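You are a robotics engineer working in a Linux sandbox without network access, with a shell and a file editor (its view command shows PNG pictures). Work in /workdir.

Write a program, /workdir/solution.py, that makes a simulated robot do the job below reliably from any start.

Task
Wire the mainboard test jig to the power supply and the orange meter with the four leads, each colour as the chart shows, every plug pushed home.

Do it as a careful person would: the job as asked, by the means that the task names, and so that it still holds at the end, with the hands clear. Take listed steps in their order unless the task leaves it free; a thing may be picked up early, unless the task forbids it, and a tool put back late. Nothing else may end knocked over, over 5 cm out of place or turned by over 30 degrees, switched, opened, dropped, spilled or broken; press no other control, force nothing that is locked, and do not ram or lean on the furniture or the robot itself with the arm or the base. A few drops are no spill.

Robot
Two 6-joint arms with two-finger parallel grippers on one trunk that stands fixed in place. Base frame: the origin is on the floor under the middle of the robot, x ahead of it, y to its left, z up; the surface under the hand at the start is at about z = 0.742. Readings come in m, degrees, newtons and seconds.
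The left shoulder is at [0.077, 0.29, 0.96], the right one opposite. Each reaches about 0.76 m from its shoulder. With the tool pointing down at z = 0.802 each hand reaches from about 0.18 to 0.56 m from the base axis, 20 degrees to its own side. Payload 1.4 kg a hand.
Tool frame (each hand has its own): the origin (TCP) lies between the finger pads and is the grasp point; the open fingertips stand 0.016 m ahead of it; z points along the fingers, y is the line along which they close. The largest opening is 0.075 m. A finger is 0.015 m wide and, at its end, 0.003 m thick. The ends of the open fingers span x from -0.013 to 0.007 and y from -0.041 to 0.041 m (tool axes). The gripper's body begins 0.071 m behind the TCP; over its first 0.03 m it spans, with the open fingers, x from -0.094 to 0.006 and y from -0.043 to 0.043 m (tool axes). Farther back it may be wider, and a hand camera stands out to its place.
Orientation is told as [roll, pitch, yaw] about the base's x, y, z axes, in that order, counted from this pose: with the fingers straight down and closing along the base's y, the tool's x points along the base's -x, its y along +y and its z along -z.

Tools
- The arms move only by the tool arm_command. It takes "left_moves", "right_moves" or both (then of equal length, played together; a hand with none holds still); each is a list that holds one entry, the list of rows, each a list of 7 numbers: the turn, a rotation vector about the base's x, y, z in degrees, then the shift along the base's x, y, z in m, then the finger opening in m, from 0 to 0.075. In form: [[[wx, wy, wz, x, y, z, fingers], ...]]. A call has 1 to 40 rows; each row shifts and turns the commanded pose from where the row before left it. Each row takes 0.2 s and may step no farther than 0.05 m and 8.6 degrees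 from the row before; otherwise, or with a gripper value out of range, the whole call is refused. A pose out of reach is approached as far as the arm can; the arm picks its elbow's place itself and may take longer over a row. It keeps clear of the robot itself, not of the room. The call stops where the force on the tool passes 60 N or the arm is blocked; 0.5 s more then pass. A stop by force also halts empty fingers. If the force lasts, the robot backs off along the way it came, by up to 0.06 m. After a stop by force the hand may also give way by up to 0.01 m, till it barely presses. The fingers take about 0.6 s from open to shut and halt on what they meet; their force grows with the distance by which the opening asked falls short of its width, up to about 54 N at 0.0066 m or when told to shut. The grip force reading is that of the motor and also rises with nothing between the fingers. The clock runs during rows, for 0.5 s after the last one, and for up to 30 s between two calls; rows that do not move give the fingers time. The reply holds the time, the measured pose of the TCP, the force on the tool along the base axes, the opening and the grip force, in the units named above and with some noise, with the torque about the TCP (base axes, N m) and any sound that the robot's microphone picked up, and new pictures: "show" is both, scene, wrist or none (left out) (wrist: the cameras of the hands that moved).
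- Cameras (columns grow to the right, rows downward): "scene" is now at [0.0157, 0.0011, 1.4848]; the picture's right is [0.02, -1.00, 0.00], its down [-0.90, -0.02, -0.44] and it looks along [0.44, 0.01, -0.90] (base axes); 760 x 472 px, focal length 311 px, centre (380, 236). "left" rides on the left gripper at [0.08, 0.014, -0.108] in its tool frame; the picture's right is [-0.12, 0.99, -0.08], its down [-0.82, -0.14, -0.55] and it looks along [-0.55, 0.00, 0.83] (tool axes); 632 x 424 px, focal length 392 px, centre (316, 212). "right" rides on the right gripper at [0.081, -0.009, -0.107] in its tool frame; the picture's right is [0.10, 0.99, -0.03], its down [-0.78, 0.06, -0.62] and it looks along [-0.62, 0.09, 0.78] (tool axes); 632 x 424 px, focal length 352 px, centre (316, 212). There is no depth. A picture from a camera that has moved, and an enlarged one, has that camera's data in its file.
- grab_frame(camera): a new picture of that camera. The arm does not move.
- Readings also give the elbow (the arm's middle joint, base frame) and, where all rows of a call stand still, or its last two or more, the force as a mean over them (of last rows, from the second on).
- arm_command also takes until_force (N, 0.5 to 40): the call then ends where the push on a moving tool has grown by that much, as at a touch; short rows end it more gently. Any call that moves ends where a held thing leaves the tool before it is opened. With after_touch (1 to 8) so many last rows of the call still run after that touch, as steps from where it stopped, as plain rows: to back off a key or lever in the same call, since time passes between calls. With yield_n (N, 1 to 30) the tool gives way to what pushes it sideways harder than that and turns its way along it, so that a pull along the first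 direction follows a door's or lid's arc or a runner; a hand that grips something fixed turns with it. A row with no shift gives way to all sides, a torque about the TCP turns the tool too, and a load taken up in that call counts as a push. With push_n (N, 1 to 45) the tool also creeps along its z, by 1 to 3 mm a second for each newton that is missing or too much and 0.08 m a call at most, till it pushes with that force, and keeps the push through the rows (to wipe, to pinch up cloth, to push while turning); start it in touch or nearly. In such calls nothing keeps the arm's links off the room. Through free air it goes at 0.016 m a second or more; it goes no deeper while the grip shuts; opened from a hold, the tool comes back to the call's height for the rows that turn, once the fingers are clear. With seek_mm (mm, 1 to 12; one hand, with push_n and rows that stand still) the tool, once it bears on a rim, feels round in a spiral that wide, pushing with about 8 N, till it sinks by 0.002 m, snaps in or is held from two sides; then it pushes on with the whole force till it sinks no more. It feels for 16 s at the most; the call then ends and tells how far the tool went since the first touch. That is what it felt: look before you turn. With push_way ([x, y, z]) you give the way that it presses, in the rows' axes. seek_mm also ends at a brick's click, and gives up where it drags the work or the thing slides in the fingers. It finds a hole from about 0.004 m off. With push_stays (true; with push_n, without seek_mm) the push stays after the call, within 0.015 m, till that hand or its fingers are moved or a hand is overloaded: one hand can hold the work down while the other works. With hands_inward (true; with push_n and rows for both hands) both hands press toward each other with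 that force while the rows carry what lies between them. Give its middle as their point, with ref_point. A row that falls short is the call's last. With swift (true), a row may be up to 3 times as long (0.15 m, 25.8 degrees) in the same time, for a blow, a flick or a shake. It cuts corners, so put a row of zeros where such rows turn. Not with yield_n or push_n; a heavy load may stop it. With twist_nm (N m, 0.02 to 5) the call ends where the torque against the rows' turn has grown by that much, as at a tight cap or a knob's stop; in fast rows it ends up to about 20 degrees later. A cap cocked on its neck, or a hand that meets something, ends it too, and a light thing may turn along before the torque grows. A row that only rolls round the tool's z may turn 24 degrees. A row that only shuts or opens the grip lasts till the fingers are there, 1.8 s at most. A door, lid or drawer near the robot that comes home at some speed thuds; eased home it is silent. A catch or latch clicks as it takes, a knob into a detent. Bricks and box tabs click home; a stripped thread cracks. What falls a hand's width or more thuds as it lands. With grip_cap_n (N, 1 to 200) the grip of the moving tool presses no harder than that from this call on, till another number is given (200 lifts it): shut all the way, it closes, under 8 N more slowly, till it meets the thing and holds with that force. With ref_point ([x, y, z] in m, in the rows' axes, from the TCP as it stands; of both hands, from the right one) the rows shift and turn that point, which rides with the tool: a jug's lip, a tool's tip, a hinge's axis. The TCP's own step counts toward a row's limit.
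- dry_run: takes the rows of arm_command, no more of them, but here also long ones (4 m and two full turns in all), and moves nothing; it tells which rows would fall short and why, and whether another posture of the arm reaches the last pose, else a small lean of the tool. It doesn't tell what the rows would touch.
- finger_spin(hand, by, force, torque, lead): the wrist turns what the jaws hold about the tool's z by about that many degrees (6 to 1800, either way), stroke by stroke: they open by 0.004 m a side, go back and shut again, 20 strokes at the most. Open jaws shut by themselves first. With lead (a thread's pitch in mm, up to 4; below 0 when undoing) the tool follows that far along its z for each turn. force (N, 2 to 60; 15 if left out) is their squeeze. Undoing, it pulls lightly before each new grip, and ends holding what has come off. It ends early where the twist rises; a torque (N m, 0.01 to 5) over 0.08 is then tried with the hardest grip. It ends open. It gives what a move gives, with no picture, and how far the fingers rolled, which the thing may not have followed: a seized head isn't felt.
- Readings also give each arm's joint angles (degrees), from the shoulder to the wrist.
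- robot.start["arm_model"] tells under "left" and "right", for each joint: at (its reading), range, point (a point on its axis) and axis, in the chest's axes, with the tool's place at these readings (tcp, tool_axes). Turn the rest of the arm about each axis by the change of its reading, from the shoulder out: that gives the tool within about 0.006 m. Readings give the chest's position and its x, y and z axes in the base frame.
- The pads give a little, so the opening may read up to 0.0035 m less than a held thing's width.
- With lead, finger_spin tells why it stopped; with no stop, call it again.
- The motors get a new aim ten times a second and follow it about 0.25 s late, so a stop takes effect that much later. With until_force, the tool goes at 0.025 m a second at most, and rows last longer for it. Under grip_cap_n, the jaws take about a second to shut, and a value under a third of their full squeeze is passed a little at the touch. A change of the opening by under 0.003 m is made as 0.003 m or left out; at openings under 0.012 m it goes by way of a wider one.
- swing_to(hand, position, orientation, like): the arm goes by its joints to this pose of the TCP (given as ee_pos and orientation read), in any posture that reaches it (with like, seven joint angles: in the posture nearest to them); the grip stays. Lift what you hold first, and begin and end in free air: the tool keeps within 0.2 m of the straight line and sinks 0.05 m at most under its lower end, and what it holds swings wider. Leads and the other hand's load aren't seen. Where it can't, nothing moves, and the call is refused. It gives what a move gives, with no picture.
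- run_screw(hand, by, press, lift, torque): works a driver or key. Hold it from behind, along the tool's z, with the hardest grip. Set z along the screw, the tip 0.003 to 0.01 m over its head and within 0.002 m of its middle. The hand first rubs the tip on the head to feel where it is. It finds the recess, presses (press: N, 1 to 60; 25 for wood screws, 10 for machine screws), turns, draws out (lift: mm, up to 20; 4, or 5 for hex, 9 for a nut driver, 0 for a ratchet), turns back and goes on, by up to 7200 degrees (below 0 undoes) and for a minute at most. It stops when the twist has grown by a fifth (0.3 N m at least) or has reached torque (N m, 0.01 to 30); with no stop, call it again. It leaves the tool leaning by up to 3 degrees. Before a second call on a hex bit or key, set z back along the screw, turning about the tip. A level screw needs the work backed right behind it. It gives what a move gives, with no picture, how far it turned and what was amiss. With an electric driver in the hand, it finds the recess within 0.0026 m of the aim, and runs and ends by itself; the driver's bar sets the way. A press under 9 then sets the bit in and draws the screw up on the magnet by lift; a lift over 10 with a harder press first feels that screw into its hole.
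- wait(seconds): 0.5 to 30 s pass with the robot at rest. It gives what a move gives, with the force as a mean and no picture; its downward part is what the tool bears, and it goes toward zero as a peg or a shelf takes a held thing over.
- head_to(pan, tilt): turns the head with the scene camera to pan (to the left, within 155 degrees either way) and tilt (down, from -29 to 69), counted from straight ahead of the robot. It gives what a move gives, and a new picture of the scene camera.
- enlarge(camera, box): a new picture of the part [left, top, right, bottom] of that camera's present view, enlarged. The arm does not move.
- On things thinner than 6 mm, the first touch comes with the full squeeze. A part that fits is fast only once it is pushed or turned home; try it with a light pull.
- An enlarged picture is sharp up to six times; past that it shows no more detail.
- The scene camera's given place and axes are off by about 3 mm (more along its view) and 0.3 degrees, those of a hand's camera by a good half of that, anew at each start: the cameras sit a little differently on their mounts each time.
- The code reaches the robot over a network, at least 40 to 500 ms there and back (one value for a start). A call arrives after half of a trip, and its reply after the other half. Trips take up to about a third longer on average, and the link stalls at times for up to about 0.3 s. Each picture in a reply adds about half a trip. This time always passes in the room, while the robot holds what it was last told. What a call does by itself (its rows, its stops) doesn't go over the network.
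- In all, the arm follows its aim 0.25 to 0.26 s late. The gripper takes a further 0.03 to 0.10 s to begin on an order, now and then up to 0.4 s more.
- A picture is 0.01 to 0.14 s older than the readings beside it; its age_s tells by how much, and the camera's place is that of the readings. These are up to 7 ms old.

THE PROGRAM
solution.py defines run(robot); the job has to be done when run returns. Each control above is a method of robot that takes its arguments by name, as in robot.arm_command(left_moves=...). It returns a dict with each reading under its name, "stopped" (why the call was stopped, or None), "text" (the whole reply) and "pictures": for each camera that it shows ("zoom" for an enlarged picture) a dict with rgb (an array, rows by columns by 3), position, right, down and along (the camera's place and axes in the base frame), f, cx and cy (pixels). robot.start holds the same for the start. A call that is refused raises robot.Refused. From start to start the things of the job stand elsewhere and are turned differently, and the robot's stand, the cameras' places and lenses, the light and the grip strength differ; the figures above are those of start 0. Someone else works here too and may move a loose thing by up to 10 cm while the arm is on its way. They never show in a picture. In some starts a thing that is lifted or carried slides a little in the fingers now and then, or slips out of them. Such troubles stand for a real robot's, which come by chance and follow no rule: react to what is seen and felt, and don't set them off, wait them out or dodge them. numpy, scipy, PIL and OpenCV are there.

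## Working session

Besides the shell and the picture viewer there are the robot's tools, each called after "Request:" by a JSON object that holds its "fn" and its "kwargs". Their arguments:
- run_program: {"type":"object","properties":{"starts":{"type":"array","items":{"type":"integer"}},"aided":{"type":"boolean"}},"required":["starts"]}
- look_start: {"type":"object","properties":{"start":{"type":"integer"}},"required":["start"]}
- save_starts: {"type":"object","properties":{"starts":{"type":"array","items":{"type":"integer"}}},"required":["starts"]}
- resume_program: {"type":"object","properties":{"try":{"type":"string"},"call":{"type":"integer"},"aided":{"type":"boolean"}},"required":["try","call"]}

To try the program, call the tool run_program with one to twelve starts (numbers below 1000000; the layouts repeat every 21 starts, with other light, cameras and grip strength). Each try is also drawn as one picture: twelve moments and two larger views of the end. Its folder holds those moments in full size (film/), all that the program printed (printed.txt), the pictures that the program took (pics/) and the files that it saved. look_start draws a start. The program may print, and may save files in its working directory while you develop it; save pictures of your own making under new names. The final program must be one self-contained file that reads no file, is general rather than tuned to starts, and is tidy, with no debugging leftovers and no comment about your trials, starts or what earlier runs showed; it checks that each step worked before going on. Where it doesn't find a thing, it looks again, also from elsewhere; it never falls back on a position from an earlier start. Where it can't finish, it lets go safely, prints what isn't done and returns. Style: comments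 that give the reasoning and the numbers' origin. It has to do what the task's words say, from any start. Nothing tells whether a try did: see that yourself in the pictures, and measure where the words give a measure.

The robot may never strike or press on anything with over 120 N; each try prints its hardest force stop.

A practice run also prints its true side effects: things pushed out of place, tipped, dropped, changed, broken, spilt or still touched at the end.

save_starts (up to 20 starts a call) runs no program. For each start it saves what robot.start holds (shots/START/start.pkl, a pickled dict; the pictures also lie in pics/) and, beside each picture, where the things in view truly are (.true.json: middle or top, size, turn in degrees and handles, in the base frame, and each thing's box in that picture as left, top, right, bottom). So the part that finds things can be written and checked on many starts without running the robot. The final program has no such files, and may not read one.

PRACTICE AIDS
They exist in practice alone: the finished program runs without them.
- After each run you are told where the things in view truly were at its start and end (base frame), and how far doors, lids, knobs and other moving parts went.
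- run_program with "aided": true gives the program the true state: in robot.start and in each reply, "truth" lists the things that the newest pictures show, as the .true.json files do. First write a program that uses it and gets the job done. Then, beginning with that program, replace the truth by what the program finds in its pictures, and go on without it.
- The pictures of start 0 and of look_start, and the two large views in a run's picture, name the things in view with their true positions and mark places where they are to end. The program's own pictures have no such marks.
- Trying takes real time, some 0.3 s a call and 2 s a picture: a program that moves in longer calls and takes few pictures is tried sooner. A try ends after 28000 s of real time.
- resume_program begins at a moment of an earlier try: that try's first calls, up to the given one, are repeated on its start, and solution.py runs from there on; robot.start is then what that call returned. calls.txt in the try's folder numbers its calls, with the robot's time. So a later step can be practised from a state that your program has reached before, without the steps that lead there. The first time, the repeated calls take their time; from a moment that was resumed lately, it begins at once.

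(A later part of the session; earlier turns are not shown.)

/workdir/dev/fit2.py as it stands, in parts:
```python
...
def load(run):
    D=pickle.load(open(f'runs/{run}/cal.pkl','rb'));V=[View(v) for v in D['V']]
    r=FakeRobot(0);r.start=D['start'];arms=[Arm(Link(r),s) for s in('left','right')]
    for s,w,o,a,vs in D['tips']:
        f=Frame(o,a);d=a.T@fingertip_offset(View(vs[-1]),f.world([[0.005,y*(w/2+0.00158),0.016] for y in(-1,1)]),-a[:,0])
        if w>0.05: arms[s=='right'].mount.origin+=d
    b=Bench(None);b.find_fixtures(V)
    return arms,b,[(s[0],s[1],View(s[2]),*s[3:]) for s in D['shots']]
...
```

```bash
cd /workdir; cat ins.py; for s in 21 28 29; do python3 ins.py runs/048_start$s | cut -c1-420; done
```

```text
import sys,re,glob,os
import numpy as np
# compact view of a run's output: insertion traces are folded into one line each
for R in sys.argv[1:]:
    print('==',R); cur=[]
    def flush():
        global cur
        if not cur: return
        out='';prev=None
        for a,f,d,p,F in cur:
            kind='t' if f==0 else 's' if f==2.5 else 'u' if f==1.5 else 'p'
            if kind!=prev: out+=' |'+kind+(('(%.0f)'%p[1]) if kind=='s' else ('(%.1f,%.1f)'%(a[1],a[2])) if kind=='p' else ('F%d/%d'%(-last[4][0],last[1])) if kind=='u' else '')
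            out+=' %.1f'%p[0] if kind=='s' else ' %.0f'%p[0]; prev=kind; last=(a,f,d,p,F)
        print('    ',out[:int(os.environ.get('W',260))]); cur=[]
    for l in open(R+'/printed.txt'):
        if l.startswith('    press'):
            v=[float(x) for x in re.findall(r'-?\d+\.?\d*',l)]
            cur.append((v[:3],v[3],v[4],v[5:8],v[8:11])); continue
        if 'heard snap stopped None' in l: continue
        if re.match(r'\s*$|mount|cal|  touch|   task',l): continue
        flush()
        if l.startswith('  grip'): print('   g%.1f'%(float(l.split()[1])*1e3),end='')
        elif l.startswith('  ring'): print(' r'+l.split()[2]+l[l.rindex('['):-1].replace('  ',' '),end='')
        elif l.startswith('KEPT'): print(' <'+l.split()[1]+'@'+l.split()[4]+'> ',end='')
        else: print(l.rstrip().replace('array','')[:200])
    flush()
== runs/048_start21
 <s0@98> jig 19 V red [ 0.11 -0.04] None
  stage right 2.45 0.050158880476904644 [ 0.1089 -0.0371  0.1847 -0.0728] -67 -66
   g2.0 <s1@136> jig 19 V red [ 0.19 -0.09] ('left', 0.8, ([-0.64,  0.  ,  0.77]))
   g10.7  dangle [-0.26 -0.1   0.53] [ 0. -0. -0.] [-0.01  0.02 -0.03] [  4. -30.  84.  35.  40.  13.] 0.08
  dangle [-0.35 -0.17  0.51] [-0.  0. -0.] [-0.02  0.   -0.04] [ 34. -45.  90.  45.  44.   3.] 0.06
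  dangle [-0.32 -0.17  0.36] [0. 0. 0.] [-0.03  0.01 -0.03] [ 14. -59. 122.  38.  28.  18.] -0.1
  dangle [-0.16 -0.13  0.21] [-0.  0.  0.] [-0.02  0.03 -0.01] [-17. -10. 116.  34.  38.  23.] -0.57
 r0.91[-0.4 1.2 0.2]      |t -6 -4 -2 -0 2 3 |s(-1) 3.0 2.8 2.9 2.9 5.1 5.6 5.9 6.8
    rolls -8.0 6.0
      |p(0.4,-0.6) 10 10 11 11 12 12 13 14 17 20 21 22 24 |uF42/34 18
 <s2@203> jig TEST yellow [ 0.33 -0.07] None
  stage right 0.48 0 [ 0.3325 -0.0655  0.368  -0.0699] 271 -72
   g10.7 <s3@240> jig TEST yellow [ 0.37 -0.07] ('right', 0.5, ([0.87, 0.  , 0.48]))
   g10.7  dangle [-0.05 -0.1   0.53] [-0. -0.  0.] [-0.01  0.04 -0.02] [ 68.   5.  63.  38.  63. -96.] -0.11
  dangle [ 0.36 -0.2   0.51] [-0. -0.  0.] [ 0.03  0.04 -0.01] [ 21. -47. 109.  30.  71. -96.] -0.0
  dangle [ 0.33 -0.19  0.36] [-0.  0.  0.] [ 0.02  0.04 -0.02] [ 26. -60. 141.  21.  64. -98.] -0.08
  dangle [ 0.17 -0.13  0.21] [0. 0. 0.] [-0.01  0.04 -0.02] [ 49. -15. 135.  26.  51. -80.] -0.49
 r0.83[-0.1 0.8 0.4]      |t -3 -2 -2 -1 |s(0) -1.4 -1.2 -0.9 -1.1 -0.4 0.6 1.5
    rolls -8.0 6.0
      |p(-0.7,-1.9) 3 6 8 11 13 14 |uF1/7 13
 <s4@297> jig REF blue [-0.1 -0.2] ('right', 0.6, ([0.87, 0.  , 0.48]))
   g10.7  dangle [ 0.09 -0.14  0.72] [ 0. -0. -0.] [ 0.03 -0.03 -0.01] [ 19.  -3.  27.  66. -40. 111.] -0.0
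  dangle [ 0.33 -0.1   0.51] [-0.  0.  0.] [ 0.01 -0.04 -0.02] [-32. -22.  84.  57. -59.  95.] -0.24
  dangle [ 0.3  -0.1   0.36] [-0. -0. -0.] [ 0.02 -0.04 -0.02] [-31. -23. 117.  37. -72.  86.] -0.22
  dangle [ 0.11 -0.11  0.21] [-0.  0. -0.] [ 0.03 -0.03 -0.02] [  9.  -3. 128.  20. -58.  86.] -0.45
 r0.82[-0.2 0.6 0.2]      |t -4 -2 -2 -2 |s(1) -1.6 -1.4 -1.4 -1.3 -0.2 1.6 3.4
    rolls -8.0 6.0
      |p(-0.8,-2.1) 6 10 12 14 |uF4/6 13
 <s5@352> jig GND black [-0.23 -0.18] ('left', 0.7, ([0.87, 0.  , 0.48]))
   g10.7  dangle [-0.14 -0.14  0.72] [-0. -0. -0.] [-0.03 -0.03 -0.02] [-39.  -5.  25.  75. -10. 112.] -0.01
  dangle [-0.32 -0.11  0.51] [ 0.  0. -0.] [-0.01 -0.05 -0.01] [ -5. -32.  80.  72. -12. 107.] -0.43
  dangle [-0.29 -0.11  0.36] [0. 0. 0.] [-0.   -0.04 -0.02] [-29. -26. 104.  73. -49.  87.] -0.54
  dangle [-0.11 -0.11  0.21] [ 0.  0. -0.] [-0.02 -0.03 -0.03] [-56.  13.  99.  67. -51.  79.] -0.61
 r0.83[ 0.4 1.1 -0.2]      |t -4 -2 0 1 2 2 |s(-0) 1.8 2.2 2.1 2.2 3.3 4.7
    rolls -8.0 6.0
      |p(0.1,-3.0) 8 11 13 15 17 |uF4/6 16
 <s6@409> supply - black [-0.29 -0.11] None
  stage left 2.03 0 [-0.2907 -0.113  -0.1308 -0.1738] 79 157
   g10.7 <s7@447> supply - black [-0.13 -0.2 ] None
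  stage left 1.98 0.041900255075497515 [-0.1359 -0.2011 -0.0919 -0.1947] -135 -113
   g1.7 <s8@484> supply - black [-0.09 -0.2 ] ('right', 2.0, ([0.98, 0.  , 0.19]))
   g10.7 r0.83[ 0.7 -0.5 -0.2]      |t -3 -1 1 3 3 4 4 |s(0) 4.6 4.7 4.6 5.4 8.0 10.2
    rolls -14.0 26.0
      |p(0.9,-3.4) 17 21 |uF3/4 20
 <s9@532> supply + red [-0.34 -0.19] None
  stage left 0.92 0 [-0.3381 -0.1864 -0.2616 -0.1788] 104 95
   g10.7 <s10@570> supply + red [-0.26 -0.18] ('right', 3.2, ([-0.87,  0.  ,  0.5 ]))
   g10.7 r0.54[ 3.5 -17.9 -21. ] r0.52[ 4.2 -0.6 19. ] r0.52[ 2.2 -2.3 0.9]      |t -3 -1 1 2 2 3 |s(-0) 3.4 3.2 3.2 3.2 4.2 6.3 7.3 6.7
    rolls -20.0 20.0
      |p(-0.4,0.0) 14 19 24 26 30 33 35 36 38 41 44 48 53 58 62 65 70 72 75 |s(-1) 77.5 |p(-1.2,-0.6) 81 |s(-2) 84.2 |p(-1.4,-0.7) 87 88 89 91 93 94 94 95 96 96 96 97 |uF8/11 94 |t 92 90 82 76 68 60 52 45 38 31 24 |p(-8.3,2.7) 30 |uF6/6 32
 <s11@664> meter COM blue [ 0.31 -0.1 ] ('right', 0.4, ([0.87, 0.  , 0.48]))
   g10.7 r0.71[0.1 1. 0.9]      |t -4 -2 -1 -1 |s(-0) -0.5 -0.2 -0.4 -0.1 0.3 2.3 4.0
    rolls -8.0 6.0
      |p(-0.0,-2.1) 7 10 12 14 |uF4/6 13
 <s12@713> meter V yellow [ 0.22 -0.2 ] ('right', 0.7, ([0.87, 0.  , 0.48]))
   g10.7 r0.86[-0.5 1.1 -0.1]      |t -4 -2 0 0 1 |s(-0) 0.6 1.1 1.0 1.0 1.6 2.9 4.2
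    rolls -8.0 6.0
      |p(1.1,-1.6) 6 9 11 13 15 18 |uF5/7 16
 <s13@766> All eight plugs are home.
== runs/048_start28
 <s0@96> jig GND black [-0.29 -0.18] None
  stage left 0.31 0 [-0.2855 -0.1763 -0.3361 -0.1465] 29 50
   g10.9 <s1@134> jig GND black [-0.34 -0.14] ('left', 0.6, ([0.87, 0.  , 0.48]))
   g10.9  dangle [ 0.1  -0.14  0.54] [-0.  0.  0.] [-0.03 -0.04 -0.02] [-66.  39.  16.  45. -46. 107.] -0.12
  dangle [-0.32 -0.18  0.51] [-0. -0.  0.] [ 0.   -0.04 -0.02] [-29. -13.  75.  56. -52. 100.] -0.29
  dangle [-0.29 -0.17  0.36] [-0. -0.  0.] [-0.   -0.04 -0.02] [-32. -14. 104.  39. -49.  95.] -0.41
  dangle [-0.11 -0.13  0.21] [-0. -0.  0.] [-0.02 -0.04 -0.02] [-49.  23.  87.  43. -44.  91.] -0.64
 r0.9[ 0.5 1.9 -0.4]      |t -4 -3 -2 -1 |s(-0) -0.7 -0.4 -0.2 0.2 1.9 3.6 4.7
    rolls -8.0 6.0
      |p(0.2,-1.7) 10 12 14 15 17 18 |uF14/6 16
 <s2@191> jig REF blue [-0.02 -0.15] ('right', 0.7, ([-0.64,  0.  ,  0.77]))
   g11.2  dangle [ 0.4  -0.14  0.54] [0. 0. 0.] [-0.02  0.02 -0.03] [-34. -23.  76.  34.  -4.   3.] 0.02
  dangle [ 0.32 -0.14  0.51] [ 0.  0. -0.] [-0.03  0.01 -0.03] [-19. -28.  80.  39.   0.   3.] -0.06
  dangle [ 0.29 -0.14  0.36] [ 0.  0. -0.] [-0.03  0.01 -0.02] [-16. -28. 103.  35.  -4.   5.] -0.37
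  dangle [ 0.11 -0.12  0.21] [-0. -0. -0.] [-0.04 -0.01 -0.  ] [ 15.   1. 104.  28.  -2.   8.] -0.71
 r0.91[-1.1 2.3 -0.8]      |t -6 -4 -2 -1 |s(-0) -0.8 -0.8 -0.8 -0.7 -0.7 -0.6 1.1 2.4 2.8
    rolls -8.0 6.0
      |p(-0.4,1.9) 8 10 11 12 13 14 16 17 18 |uF15/11 14
 <s3@253> jig TEST yellow [ 0.29 -0.07] ('right', 0.5, ([0.87, 0.  , 0.48]))
   g11.2  dangle [ 0.21 -0.1   0.72] [-0. -0.  0.] [-0.01  0.05 -0.02] [   8.   -1.   26.   60.   14. -114.] 0.04
  dangle [ 0.35 -0.1   0.51] [-0. -0. -0.] [ 0.    0.05 -0.01] [ -20.  -12.   63.   69.    1. -111.] -0.53
  dangle [ 0.33 -0.1   0.36] [ 0. -0.  0.] [ 0.02  0.04 -0.02] [  3.   0.  80.  78.  52. -83.] -0.59
  dangle [ 0.17 -0.11  0.21] [0. 0. 0.] [-0.01  0.04 -0.02] [ 27.  16.  91.  71.  45. -77.] -0.72
 r0.84[ 0.1 -0.1 0.1]      |t -3 -1 0 2 2 2 |s(-1) 2.3 2.5 2.7 2.4 3.5 4.6 6.5
    rolls -8.0 6.0
      |p(1.0,-1.5) 8 10 13 15 17 20 |uF11/7 17
 <s4@312> jig 19 V red [-0.29 -0.11] None
  stage left 1.09 0 [-0.2941 -0.1066 -0.3377 -0.1685] 85 77
   g10.9 <s5@350> jig 19 V red [-0.34 -0.17] ('left', 0.5, ([0.87, 0.  , 0.48]))
   g11.2  dangle [-0.05 -0.12  0.72] [-0.  0. -0.] [-0.02 -0.04  0.01] [-51.  22.  20.  28. -34.  92.] 0.27
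  dangle [-0.34 -0.09  0.51] [-0.  0. -0.] [ 0.01 -0.05 -0.01] [-20.  -1.  74.  32. -48. 100.] -0.17
  dangle [-0.32 -0.09  0.36] [ 0. -0.  0.] [ 0.01 -0.04 -0.02] [-24.   3.  91.  32. -51.  94.] -0.37
  dangle [-0.17 -0.11  0.21] [-0.  0. -0.] [-0.01 -0.04 -0.03] [-45.  25.  91.  33. -57.  92.] -0.48
 r0.84[-0.  1.7 -0.6]      |t -4 -2 -1 -0 -0 |s(1) -0.3 0.3 0.6 0.7 1.5 2.3 3.8
    rolls -8.0 6.0
      |p(0.2,-1.7) 7 10 12 13 15 16 18 19 21 24 |uF26/13 15
 <s6@412> supply - black [-0.26 -0.17] ('right', 0.2, ([-0.64,  0.  ,  0.77]))
   g11.2 r0.83[ 1.6 -3.6 -0.6]      |t -3 -1 1 2 3 3 |s(-0) 3.2 3.4 3.3 3.1 3.0 3.3 5.2 6.7 7.2
    rolls -16.0 24.0
      |p(-0.4,0.1) 12 14 16 18 |uF3/5 18
 <s7@465> supply + red [-0.36 -0.11] None
  stage left 1.36 0 [-0.3558 -0.1123 -0.3392 -0.1617] 102 64
   g11.2 <s8@503> supply + red [-0.34 -0.16] ('right', 0.2, ([-0.64,  0.  ,  0.77]))
   g11.2 r0.9[ 0.6 -1.5 -0.9]      |t -4 -1 1 2 4 4 4 |s(1) 5.2 4.9 4.5 4.9 4.9 5.7 7.3
    rolls -20.0 20.0
      |p(-0.7,-1.9) 10 13 14 15 17 19 |uF4/6 20
 <s9@557> meter V yellow [ 0.28 -0.11] ('right', 0.4, ([0.87, 0.  , 0.48]))
   g10.9 r0.79[ 0.4 -0.1 0.8]      |t -3 -1 0 2 2 2 |s(-0) 2.2 2.2 3.2 3.2 3.9 5.7 7.1
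    rolls -8.0 6.0
      |p(1.3,-2.1) 9 12 14 16 17 19 22 |uF15/9 18
 <s10@612> meter COM blue [ 0.33 -0.17] ('right', 0.6, ([0.87, 0.  , 0.48]))
   g11.2 r0.63[-4.9 22.8 -6.9] r0.58[0.1 0.3 0.2]      |t -3 -2 0 2 2 3 |s(-0) 2.6 3.0 3.2 3.3 3.6 5.4 6.7
    rolls -8.0 6.0
      |p(0.2,-2.4) 9 12 14 16 17 19 21 |uF11/8 18
 <s11@667> All eight plugs are home.
== runs/048_start29
 <s0@100> jig TEST yellow [-0.11 -0.13] ('right', 0.7, ([-0.64,  0.  ,  0.77]))
   g10.8  dangle [ 0.32 -0.13  0.54] [-0.  0.  0.] [-0.   -0.03 -0.03] [ 10.  -3.  65.  23. -43. -28.] 0.04
  dangle [ 0.36 -0.09  0.51] [-0. -0. -0.] [ 0.   -0.03 -0.03] [  2.  10.  60.   7. -60. -13.] 0.1
  dangle [ 0.33 -0.09  0.36] [-0.  0.  0.] [-0.02 -0.03 -0.03] [  6.  13.  70.  24. -53. -13.] -0.21
  dangle [ 0.17 -0.11  0.21] [-0.  0. -0.] [-0.   -0.03 -0.03] [ 26.  18.  96.   3. -59. -23.] -0.26
 r0.89[-0.6 0.4 -0.2]      |t -6 -4 -3 |s(-0) 0.6 0.8 0.8 0.8 0.6 0.6 0.9 2.1 2.0 1.7 2.0 2.5
    rolls -6.0 6.0
      |p(-2.7,3.5) 11 14 17 |uF8/4 15
 <s1@159> jig 19 V red [-0.22 -0.09] ('left', 1.2, ([-0.77,  0.  ,  0.64]))
   g10.8  dangle [ 0.2  -0.14  0.54] [-0. -0. -0.] [-0.03 -0.02 -0.02] [-46.  17.  31.  52. -30. -56.] -0.17
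  dangle [-0.36 -0.05  0.51] [-0. -0.  0.] [ 0.03 -0.03 -0.02] [ 33. -43.  82.  63. -51. -66.] -0.14
  dangle [-0.34 -0.06  0.36] [-0.  0.  0.] [ 0.02 -0.03 -0.03] [ 16. -52. 111.  60. -63. -62.] -0.23
  dangle [-0.17 -0.1   0.21] [ 0. -0.  0.] [-0.02 -0.02 -0.03] [-36. -38. 131.  52. -68. -61.] -0.31
 r0.58[13.2 5.8 8.7] r0.44[-0.2 0.5 0.2] r0.38[-17.9 -4.4 -5.5] r0.81[0.3 1. 0.2]      |t -4 -2 0 0 0 |s(1) 0.4 0.4 0.6 1.4 2.8 4.3
    rolls -8.0 6.0
      |p(0.8,-1.6) 9 12 13 15 |uF2/5 14
 <s2@220> jig REF blue [-0.01 -0.23] ('right', 0.5, ([0.87, 0.  , 0.48]))
   g10.8  dangle [ 0.41 -0.14  0.54] [0. 0. 0.] [ 0.02 -0.04 -0.02] [ -5.   3.  62.  37. -42. 105.] -0.19
  dangle [ 0.28 -0.1   0.51] [ 0. -0.  0.] [ 0.02 -0.04 -0.01] [ 16.   6.  54.  52. -27. 101.] -0.38
  dangle [ 0.25 -0.1   0.36] [ 0.  0. -0.] [ 0.02 -0.04 -0.02] [ 15.  10.  74.  49. -42.  98.] -0.54
  dangle [ 0.1  -0.11  0.21] [-0. -0. -0.] [ 0.03 -0.02 -0.03] [ 31.  28.  81.  44. -52.  87.] -0.58
 r0.86[-0.1 0.7 0.6]      |t -4 -2 -1 -1 |s(1) -1.1 -0.7 -0.3 -0.4 2.6
    rolls -8.0 6.0
      |p(-1.8,-3.4) 8 12 15 |uF2/4 14
 <s3@273> jig GND black [-0.22 -0.16] None
  stage left 3.59 0.09573615149788557 [-0.2261 -0.1946 -0.1585 -0.1385] 122 123
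   g1.6 <s4@311> jig GND black [-0.13 -0.15] None
  stage left 2.3 0.06169650934004713 [-0.1353 -0.0803 -0.1394 -0.0949] 80 83
   g1.6 <s5@349> jig GND black [-0.15 -0.14] ('left', 0.7, ([0.87, 0.  , 0.48]))
   g10.8  dangle [ 0.14 -0.1   0.72] [0. 0. 0.] [ 0.02  0.04 -0.01] [ -37.   15.   22.   39.    3. -104.] 0.22
  dangle [-0.26 -0.09  0.51] [-0.  0.  0.] [-0.03  0.04 -0.  ] [ 11. -66. 110.  41. -13. -94.] 0.07
  dangle [-0.24 -0.09  0.36] [ 0. -0.  0.] [-0.02  0.04 -0.01] [  14.  -72.  125.   56.    0. -109.] -0.33
  dangle [-0.1  -0.1   0.21] [-0. -0. -0.] [ 0.01  0.05 -0.02] [ -1. -15. 118.  65.  33. -89.] -0.82
 r0.5[ -7.  -0.3 -10.8] r0.43[-0.3 -1.6 -0.3] r0.38[ -3.1 -21.2  2.4] r0.52[ 6. 12.1 6. ] r0.49[-0.4 -0.9 -0.1]      |t -4 -2 -2 -2 |s(0) -1.5 -1.3 -1.0 -0.7 -0.0 0.5 2.3
    rolls -8.0 6.0
      |p(0.8,-1.4) 5 7 9 11 13 16 |uF-2/8 12
 <s6@409> turning supply 14.0
 <s7@422> supply + red [-0.39 -0.05] None
  stage left 3.84 0 [-0.3918 -0.054  -0.1021 -0.1301] 76 107
   g10.8 <s8@460> supply + red [-0.1  -0.13] ('right', 0.2, ([-0.64,  0.  ,  0.77]))
   g10.5 r0.49[-0.  5.4 18.6] r0.36[-0.2 0.3 0.6] r0.87[ 1.2 -0.3 0.6]      |t -4 -2 -0 1 1 |s(1) 1.5 1.4 1.2 1.1 1.0 1.2 1.6 2.5 2.5 5.5
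    rolls -8.0 32.0
      |p(0.0,0.9) 10 12 15 16 |uF-1/4 17
 <s9@516> supply - black [-0.24 -0.05] None
supply -: no way was found to lay the black plug ready.
 <s10@524> supply - black [-0.24 -0.05] None
supply -: no way was found to lay the black plug ready.
 <s11@532> supply - black [-0.24 -0.05] None
supply -: no way was found to lay the black plug ready.
 <s12@540> supply - black [-0.24 -0.05] None
supply -: no way was found to lay the black plug ready.
 <s13@548> supply - black [-0.24 -0.05] None
supply -: no way was found to lay the black plug ready.
 <s14@556> meter COM blue [ 0.3  -0.14] None
  stage right 4.57 0.04548016889624032 [ 0.3021 -0.144   0.3171 -0.0937] -24 -12
   g2.4 <s15@595> meter COM blue [ 0.32 -0.09] ('right', 0.7, ([-0.64,  0.  ,  0.77]))
   g10.8 r0.7[-12.5 14.2  4.2] r0.65[-1. -1.9 -0.8]      |t -1 -1 -0 1 3 4 4 |s(2) 4.1 4.4 4.5 4.6 4.6 4.9 4.9 4.8 4.7 4.6 4.2 4.3 |t -8 -6 -5 |s(3) -1.5 -1.5 -1.7 -1.9 -1.5 -1.8 -2.2 -1.6 -1.4 -1.4 -1.7 -0.6 |t -14 -6 -2 -1 2 3 3 |s(-2) 4.3 4.3 4.0 4.2 4.5 4.3 4.4 4.5 4.5 4.3 4.2 4.4 |t -10 -6 -4 -2 1 2 |s(3) 3.6 
meter COM: the pin did not find the hole.
 <s16@742> meter COM blue [ 0.36 -0.15] None
  stage right 1.94 0 [ 0.3581 -0.1497  0.3673 -0.1888] 275 -95
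   g10.8 <s17@781> meter COM blue [ 0.37 -0.19] None
  stage right 2.51 0 [ 0.3685 -0.1871  0.315  -0.2087] 253 -99
   g10.8 <s18@820> meter V yellow [ 0.34 -0.06] ('right', 0.7, ([-0.64,  0.  ,  0.77]))
   g10.5 r0.87[-1.2 -1.4 -0.7]      |t -2 -2 0 3 3 4 4 |s(-0) 4.5 4.5 4.6 4.8 4.8 4.6 4.7 5.2 5.0 4.8 5.4 5.1 |t -8 -6 -4 2 2 2 2 |s(2) 3.3 3.8 3.7 3.7 3.9 3.7 3.8 3.9 4.1 4.2 4.5 4.5 |t -13 -6 -2 -2 -0 1 |s(-1) 3.7 3.9 3.9 4.2 4.3 4.1 4.1 4.0 3.8 3.6 3.8 3.7 |t -12 -7 |s(7) -0.0 -1.6 -2.2 -1.9
meter V: the pin did not find the hole.
 <s19@967> meter COM blue [ 0.32 -0.21] ('right', 0.4, ([0.87, 0.  , 0.48]))
   g10.5 r0.65[-10.4 16.9  0.5] r0.53[ 0.6 -1.1 0.2]      |t -4 -4 -3 |s(1) -3.9 -3.0 -2.5
    rolls -8.0 6.0
      |p(0.8,-7.9) -2 -1 0 2 3 4 9 16 19 |uF18/13 13
 <s20@1017> meter V yellow [ 0.34 -0.13] None
  stage right 2.62 0.06780503298515698 [ 0.2812 -0.1194  0.2085 -0.1921] 160 159
   g0.3meter V: the fingers stayed 0.3 mm apart and did not get the yellow lead.
 <s21@1043> meter V yellow [ 0.34 -0.13] None
  stage right 2.59 0.058483324470181536 [ 0.2856 -0.1216  0.2311 -0.1428] 165 128
   g1.1 <s22@1082> meter V yellow [ 0.28 -0.18] None
  stage right 0.56 0 [ 0.281  -0.1827  0.3366 -0.2047] 231 -109
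   g10.8 <s23@1121> meter V yellow [ 0.33 -0.21] ('right', 0.7, ([0.87, 0.  , 0.48]))
   g10.8 r0.55[ 1.1 -1.9 -1.4]      |t -4 -3 -2 -2 |s(2) -1.7 -1.5 -1.2 -0.8 -0.7 -0.0
    rolls -8.0 6.0
      |p(1.4,-5.2) -0 0 1 3 4 5 10 14 13 16 18 20
  [1167] heard None stopped stopped in row 3 (right hand): the arm was blocked; the commanded pose is now the measured one
meter V: the right arm was stopped: stopped in row 3 (right hand): the arm was blocked; the commanded pose is now the measured one.
 <s24@1192> Not done: supply - has no plug; meter V has no plug.
```

View /workdir/runs/048_start29/film.png

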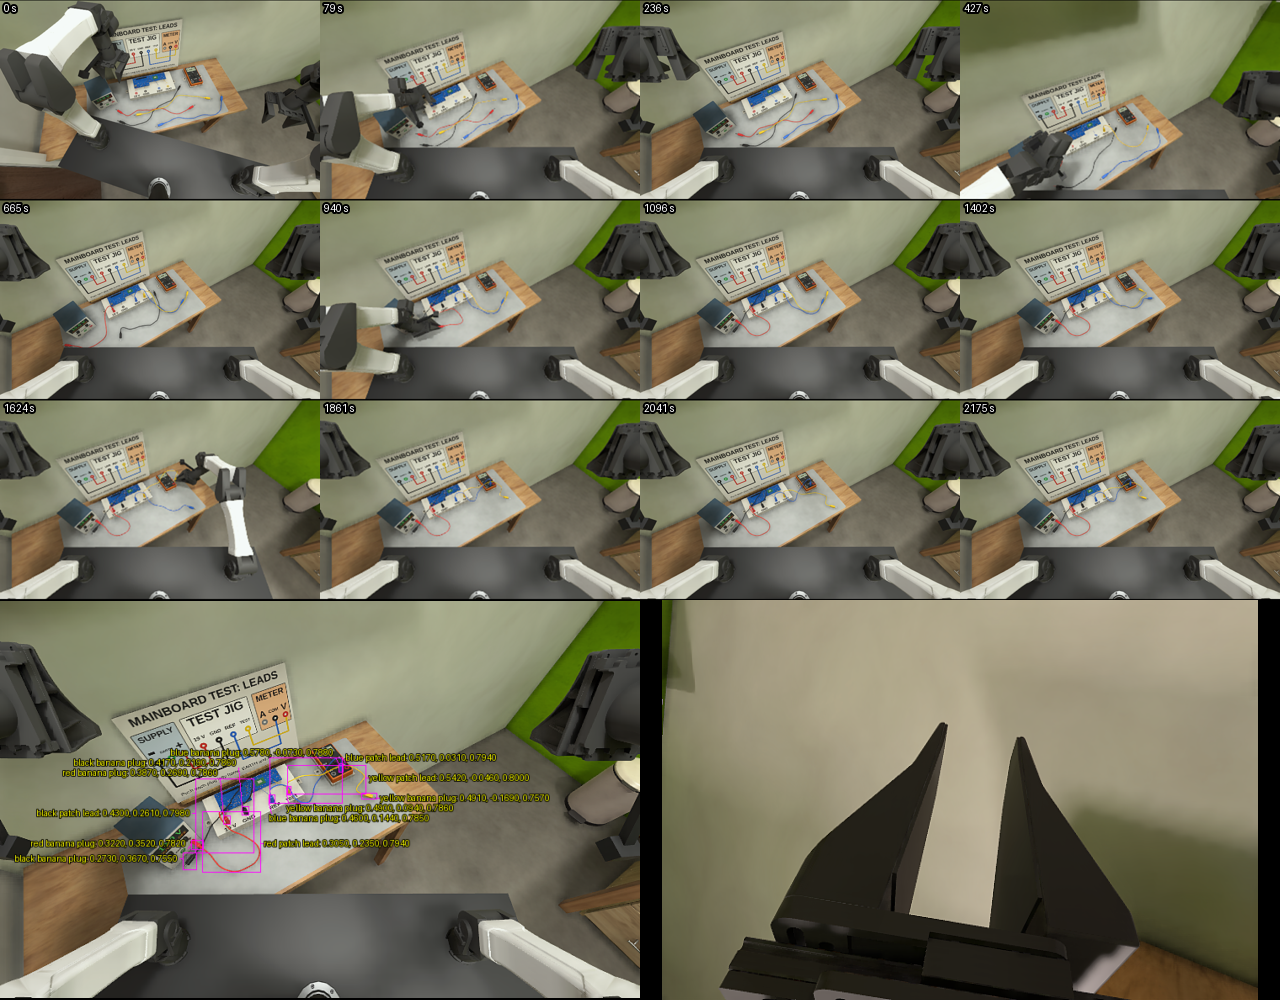

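```bash
cd /workdir && sed -i "s/|  touch|   task'/|  touch|   task|  dangle|    rolls'/" ins.py && cat surv.py; grep -m1 "^cal" runs/048_start29/printed.txt; python3 surv.py runs/048_start29 9,10,18,19,21,22 0.55 2
```

```text
exec(open('/workdir/dev/off.py').read())
# usage: surv.py RUN steps(comma) [scale] [cols]
R=sys.argv[1]; steps=[int(x) for x in sys.argv[2].split(',')]; s=float(sys.argv[3]) if len(sys.argv)>3 else 0.5
G=surveys(R); n=len(glob.glob(R+'/s*.pkl')); first=min(int(os.path.basename(f)[1:-4]) for f in glob.glob(R+'/s*.pkl')); G=G[-n:]
ims=[]
for k in steps:
    b=load_job(R+'/s%d.pkl'%k).bench; P=b.ground(); im=rectify([loadview(f) for f in G[k-first]],P)
    for p in b.plugs:
        cv2.circle(im,tuple(P.pixel(p.middle+0.04*heading(p.azimuth)).astype(int)),5,(0,255,0) if p.score else (255,0,255),-1)
    cv2.putText(im,'s%d'%k,(10,100),0,1.5,(255,0,255),3); ims.append(im[50:])
show(ims,int(sys.argv[4]) if len(sys.argv)>4 else 2,s=s)
cal 1.475395187559879 -0.010554065812296811 [ 0.0024 -0.001   0.0006  0.0051 -0.0018] [ 0.6 -0.2  0.8  0.1  0.2  0.2  0.4  0.4  0.   0.6 -0.9 -1.3  0.2 -0.5 -1.8  1.  -0.2 -1.3  0.2  2.5 -1.   0.6  0.4 -0.3  0.5  0.2  0.2  0.6 -1.2  0.2 -2.4  2.2  1.9  1.7  0.  -0.1 -0.9  0.8 -0.3  0.   0.3 -0. ]
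```

View /workdir/view/a.png

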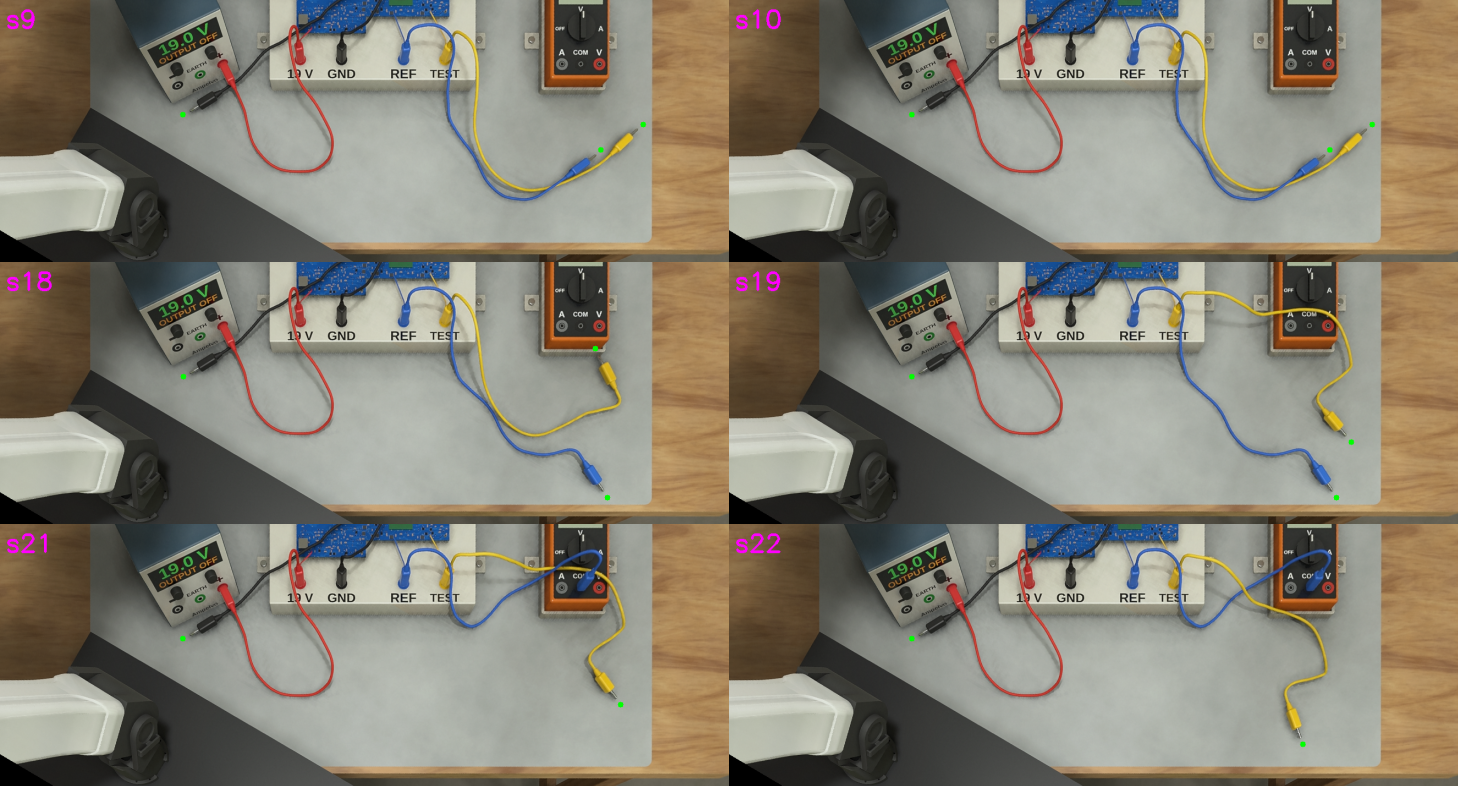

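```bash
cd /workdir && cat > tr.sh <<'EOF'
# tr.sh RUN fromKEPT toKEPT [cols]
awk "/KEPT $2 /{f=1} /KEPT $3 /{f=0} f" $1/printed.txt | grep -v "^ *$\|task\|dangle" | sed 's/    press //; s/  */ /g; s/\[ /[/g; s/\. / /g; s/\.\]/]/g; s/ \]/]/g' | cut -c1-100 | awk -v n=${4:-3} '{printf "%s%s", $0, (NR%n?" || ":"\n")}'; echo
EOF
bash tr.sh runs/048_start29 s15 s16 | head -24; bash tr.sh runs/048_start29 s23 s24; python3 - <<'EOF'
import pickle
L=pickle.load(open('/workdir/runs/048_start29/log.pkl','rb'))
for i in (625,632,850,1000,1160): print(i,L[i][0],L[i][2].get('right_joint angles'),L[i][2].get('right_ee_pos'))
EOF
```

```text
KEPT s15 at call 595 t 0 cpu 107 || meter COM blue [0.32 -0.09] ('right', 0.7, array([-0.64, 0 , 0.77])) ||  touch -4 [0.5 -0.2 -2.9] [-3.5, -2.2, 5.6]
 grip 0.0108 [2.4 0.2 -2.4] [-2.2, -0.9, 3.4] ||  ring plain 0.7 [-11.8 16 0] [-12.5 14.2 4.2] ||  ring plain 0.65 [-1.2 -2.2 0] [-1 -1.9 -0.8]
[-4 0 -10] 0 0 [-0.8 2 -10.3] [2 -7 -0] || [-2 0 -10] 0 0 [-0.7 1.5 -10.3] [0 -3 0] || [0 0 -10] 0 0 [-0.1 0.9 -10.3] [-1 2 -1]
[2 0 -10] 0 0 [1.1 1 -10] [-1 -1 1] || [4 0 -10] 0 0 [3.2 1.1 -10] [-1 1 0] || [6 0 -10] 0 0 [3.6 1.3 -9.4] [-2 1 -1]
[8 0 -10] 0 0 [3.9 2 -8.5] [-4 2 -2] || [3.9 0 -10] 2.5 0 [4.1 2 -8.6] [-3 -2 -2] || [3.9 -1 -8] 2.5 0 [4.4 2.2 -8] [-6 2 -2]
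[3.9 -2.1 -6] 2.5 0 [4.5 2.4 -7.4] [-5 5 -4] || [3.9 -3.3 -4] 2.5 0 [4.6 2.6 -6.9] [-7 6 -5] || [3.9 -4.6 -2] 2.5 0 [4.6 2.4 -6.5] [-7 7 -7]
[3.9 -5.8 0] 2.5 0 [4.9 2 -5.3] [-8 7 -7] || [3.9 -6.7 2] 2.5 0 [4.9 1.3 -3.7] [-7 8 -6] || [3.9 -7.4 4] 2.5 0 [4.8 -2.6 0.5] [-5 5 -3]
[3.9 -6.1 6] 2.5 0 [4.7 -3.1 1.9] [-7 -2 -4] || [3.9 -4.5 8] 2.5 0 [4.6 -2.9 2.7] [-8 -5 -8] || [3.9 -3.1 10] 2.5 0 [4.2 -2.6 3.1] [-8 -4 -7]
[3.9 -1.8 12] 2.5 0 [4.3 -2.3 4] [-9 -4 -8] || [-15 -2.3 4] 0 0 [-8.5 -1.4 2.4] [2 -6 0] || [-4 2.2 -10] 0 0 [-6.3 1.6 -10.3] [-1 3 1]
[-2 2.2 -10] 0 0 [-5.2 1.3 -9.9] [-1 0 -0] || [-5.2 2.2 -10] 2.5 0 [-1.5 3.3 -13.7] [0 5 -0] || [-5.2 1.6 -8] 2.5 0 [-1.5 2.5 -11.2] [-1 4 -1]
[-5.2 1.5 -6] 2.5 0 [-1.7 3.1 -9.3] [-0 -1 -0] || [-5.2 1 -4] 2.5 0 [-1.9 2.7 -7.1] [-0 5 -0] || [-5.2 0.8 -2] 2.5 0 [-1.5 2.8 -5] [0 -2 0]
[-5.2 0.5 0] 2.5 0 [-1.8 2.3 -3.4] [-1 4 -1] || [-5.2 0.4 2] 2.5 0 [-2.2 2 -1.2] [-1 5 -1] || [-5.2 0.5 4] 2.5 0 [-1.6 2.9 0.7] [-1 4 -2]
[-5.2 0.2 6] 2.5 0 [-1.4 2.9 2.9] [-0 5 -1] || [-5.2 -0.2 8] 2.5 0 [-1.4 1 4.8] [-1 5 -1] || [-5.2 0.5 10] 2.5 0 [-1.7 1.8 6.7] [-2 -0 0]
[-5.2 0.6 12] 2.5 0 [-0.6 2.6 8.5] [0 -2 0] || [-15 2.6 8.5] 0 0 [-13.8 2.2 8.6] [1 -2 1] || [-4 -2.2 -10] 0 0 [-5.9 -1.8 -9.8] [-1 -1 0]
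[-2 -2.2 -10] 0 0 [-1.9 -1.5 -10.1] [-0 5 -1] || [0 -2.2 -10] 0 0 [-0.7 -2.1 -10.4] [-1 1 0] || [2 -2.2 -10] 0 0 [1.5 -2.1 -10.5] [-1 1 0]
[4 -2.2 -10] 0 0 [2.8 -1.5 -9.4] [-1 5 -1] || [6 -2.2 -10] 0 0 [3.2 -1.4 -9.1] [-1 1 -1] || [3.2 -2.2 -10] 2.5 0 [4.3 -1.6 -10.3] [-3 6 0]
[3.2 -2.5 -8] 2.5 0 [4.3 -1 -9] [-3 6 -2] || [3.2 -3.1 -6] 2.5 0 [4 -0.8 -8.4] [-5 6 -3] || [3.2 -3.8 -4] 2.5 0 [4.2 -0.7 -8] [-7 6 -4]
[3.2 -4.6 -2] 2.5 0 [4.5 -0.5 -7.2] [-6 6 -7] || [3.2 -5.5 0] 2.5 0 [4.3 -1.4 -5.1] [-7 -2 -5] || [3.2 -5.9 2] 2.5 0 [4.4 -2 -3.3] [-6 2 -6]
[3.2 -6 4] 2.5 0 [4.5 -2 -1.8] [-9 4 -6] || [3.2 -6.1 6] 2.5 0 [4.5 -2.3 -0.2] [-8 5 -7] || [3.2 -6 8] 2.5 0 [4.3 -3.2 2.8] [-6 2 -5]
[3.2 -5.5 10] 2.5 0 [4.2 -3 3.2] [-7 -1 -6] || [3.2 -5.1 12] 2.5 0 [4.4 -3.2 5.3] [-7 1 -6] || [-15 -3.2 5.3] 0 0 [-10.4 -1.3 5] [1 -2 0]
[-4 4.4 -10] 0 0 [-6.1 2.9 -10.2] [-1 3 -0] || [-2 4.4 -10] 0 0 [-4.5 3 -10.3] [-2 -1 0] || [0 4.4 -10] 0 0 [-1.5 3.2 -10.1] [-1 3 0]
[2 4.4 -10] 0 0 [1 3.2 -10.4] [-0 1 -0] || [4 4.4 -10] 0 0 [1.5 2.9 -10] [-2 0 -0] || [1.5 4.4 -10] 2.5 0 [3.6 3.4 -10.9] [-2 4 -0]
[1.5 4.9 -8] 2.5 0 [3.2 4.3 -8.5] [-2 -4 -1] || [1.5 4.9 -6] 2.5 0 [3.3 4.7 -8] [-4 -5 -2] || [1.5 4.8 -4] 2.5 0 [3.7 4.7 -7.4] [-4 4 -5]
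[1.5 4.6 -2] 2.5 0 [3.2 4.9 -6.6] [-4 -0 -5] || [1.5 4.4 0] 2.5 0 [3.6 5.1 -5.3] [-5 1 -5] || [1.5 4 2] 2.5 0 [3.5 4.1 -2.4] [-4 4 -3]
KEPT s23 at call 1121 t 0 cpu 150 || meter V yellow [0.33 -0.21] ('right', 0.7, array([0.87, 0 , 0.48])) ||  touch -4 [-0.6 -0.3 -4] [-0.3, 0.0, 1.3]
 grip 0.0108 [0.3 -1.2 -4.6] [2.7, 2.3, 2.6] ||  ring red 0.55 [-0.7 -3.9 0] [1.1 -1.9 -1.4] || [-4 0 -10] 0 0 [-4.5 0.5 -10.9] [-2 0 -2]
[-2 0 -10] 0 0 [-2.6 0.7 -10.3] [-2 1 -2] || [0 0 -10] 0 0 [-2 1.3 -9.4] [-5 2 -6] || [2 0 -10] 0 0 [-1.6 1.5 -8.6] [-7 3 -6]
[-1.6 0 -10] 2.5 0 [-1.7 1.5 -9] [-5 -0 -1] || [-1.6 -0.7 -8] 2.5 0 [-1.5 1.3 -9] [-4 2 -4] || [-1.6 -1.4 -6] 2.5 0 [-1.2 1.2 -8.9] [-8 3 -8]
[-1.6 -2 -4] 2.5 0 [-0.8 1.5 -8] [-11 4 -11] || [-1.6 -2.7 -2] 2.5 0 [-0.7 1.3 -6.9] [-12 2 -12] || [-1.6 -3.4 0] 2.5 0 [-0 1.4 -5.2] [-13 2 -12]
 rolls -8.0 6.0 || [-0 1.4 -5.2] 5 0 [-0.2 1.6 -5.4] [-11 -1 -4] || [-0.2 1.4 -5.2] 6.2 0 [0.3 1.7 -5.3] [-11 0 -6]
[0.3 1.4 -5.2] 7.8 0 [1.2 1.7 -5.7] [-12 -1 -3] || [1.2 1.4 -5.2] 9.6 0 [2.8 2.3 -6.1] [-17 -0 -5] || [2.8 1.4 -5.2] 11.2 0 [4.1 3.1 -6] [-21 -0 -7]
[4.1 1.4 -5.2] 13.2 0 [5.1 3.3 -6.4] [-21 0 -7] || [5.1 1.4 -5.2] 16.3 0 [10.5 5.3 -9.1] [-25 -1 -7] || [10.5 1.4 -5.2] 15.3 0 [13.5 5.9 -7.8] [-26 0 -9]
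[13.5 1.4 -5.2] 14.8 0 [13.2 5.6 -5.2] [-25 0 -9] || [13.2 1.4 -5.2] 18.5 0 [16.1 5.8 -4.9] [-25 -0 -5] || [16.1 1.4 -5.2] 20.6 0 [17.8 6.1 -3.2] [-29 -0 -3]
[17.8 1.4 -5.2] 24.2 0 [19.6 5.5 -2] [-29 -1 2] ||  [1167] heard None stopped stopped in row 3 (right hand): the arm was blocked; the commanded pose is || meter V: the right arm was stopped: stopped in row 3 (right hand): the arm was blocked; the commande
 touch 2 [0.5 -0.3 2.2] [-4.9, -3.7, 1.1] || 
625 arm_command [7.3, 63.2, 0.0, 60.7, 45.3, 48.6, 104.6] [0.5734, -0.0917, 0.827]
632 arm_command [7.9, 65.2, 0.0, 56.2, 49.0, 49.2, 105.4] [0.5757, -0.0863, 0.8261]
850 arm_command [4.6, 67.8, 0.0, 51.4, 52.0, 48.0, 101.4] [0.5886, -0.1136, 0.8271]
1000 arm_command [21.6, 38.6, 0.0, 114.7, -37.5, 80.9, -4.0] [0.557, -0.0778, 0.8309]
1160 arm_command [12.9, 42.1, 0.0, 106.9, -28.3, 58.7, -17.1] [0.5741, -0.1049, 0.8268]
```

```bash
cd /workdir && wc -l src/*.py && cat mk.sh && cat dev/d6.py && cat dev/devlib.py
```

```text
  170 src/a_geom.py
  100 src/b_kin.py
  132 src/c_arm.py
  163 src/d_see.py
  269 src/e_bench.py
  114 src/f_plan.py
  133 src/g_calib.py
   55 src/h_hold.py
  248 src/i_skill.py
  261 src/j_job.py
 1645 total
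cd /workdir; cat src/*.py dev/devlib.py dev/$1.py > solution.py; python3 -m pyflakes solution.py 2>/dev/null | head
RESUME=None
STEPS=24
def run(robot):
    global dangle
    rb=Rec(robot); d0=dangle; snaps=[0]
    def dangle(pilot,spot):
        d0(pilot,spot)
        if snaps[0]%4==0:
            r=rb.head_to(pan=0,tilt=45); im=r['pictures']['scene']['rgb']
            cv2.imwrite('hang_%d_%d.jpg'%(sum(job.tries.values()),snaps[0]%4),np.uint8(im)[...,::-1])
        snaps[0]+=1
    try:
        if RESUME: job=back(rb,RESUME[0]); rb.base=RESUME[1]
        else:
            job=Job(rb); job.prepare(); keep(rb,'s0',job)
        for i in range(STEPS):
            if not job.open_sockets(): break
            job.step(); keep(rb,'s%d'%sum(job.tries.values()),job)
            if job.bench.unseen: print('UNSEEN',job.bench.unseen)
        job.report()
    except Exception:
        import traceback; print(traceback.format_exc()[-900:])
    finally:
        rb.save(); print(' '*3000)

import pickle,time,sys,types
np.set_printoptions(precision=4,suppress=True,linewidth=250,legacy='1.25')
class Rec:
    def __init__(s,robot): s.r=robot; s.log=[('start',{},s.strip(robot.start))]; s.Refused=robot.Refused; s.start=robot.start; s.last=robot.start; s.base=0
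    def strip(s,r):
        r=dict(r); r['pictures']={c:{k:v for k,v in p.items() if k!='rgb'} for c,p in r.get('pictures',{}).items()}; return r
    def __getattr__(s,n):
        if n.startswith('__'): raise AttributeError(n)
        def f(**k):
            r=getattr(s.r,n)(**k); s.log.append((n,k,s.strip(r))); s.last=r
            if r.get('heard') or r.get('stopped'): print('  [%d] heard'%(len(s.log)-1+s.base),r.get('heard'),'stopped',r.get('stopped'))
            if 'out of reach' in r.get('text',''): print([l for l in r['text'].split(chr(10)) if 'reach' in l])
            return r
        return f
    def save(s): pickle.dump(s.log,open('log.pkl','wb'))
def _mod():
    m=types.ModuleType('solmod'); m.__dict__.update(globals()); m.__name__='solmod'; sys.modules['solmod']=m
    for v in list(globals().values()):
        if isinstance(v,type) and v.__module__==__name__: v.__module__='solmod'
    Link.__getstate__=lambda s:{'x':0}
def keep(rb,name,state):
    _mod(); pickle.dump(state,open(name+'.pkl','wb')); print('KEPT',name,'at call',len(rb.log)-1+rb.base,'t',round(rb.last.get('time',0)),'cpu',round(time.process_time()))
def back(rb,path):
    _mod(); st=pickle.load(open(path,'rb')); st.link.robot=rb; st.link.readings=rb.start; st.link.snaps=0; return st
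def true_plug(rb,near,cam='scene'):
    T=[t for t in rb.last.get('truth',[]) if 'plug' in t['name']]
    return min(T,key=lambda t:norm(t['centre']-near)) if T else None
def plug_of(b,col,i): return sorted([p for p in b.plugs if p.colour==col],key=lambda p:b.frame.local(p.middle)[0])[i]
def tp(rb,near,cam='scene'):
    r=rb.grab_frame(camera=cam); t=true_plug(rb,near)
    return t
```

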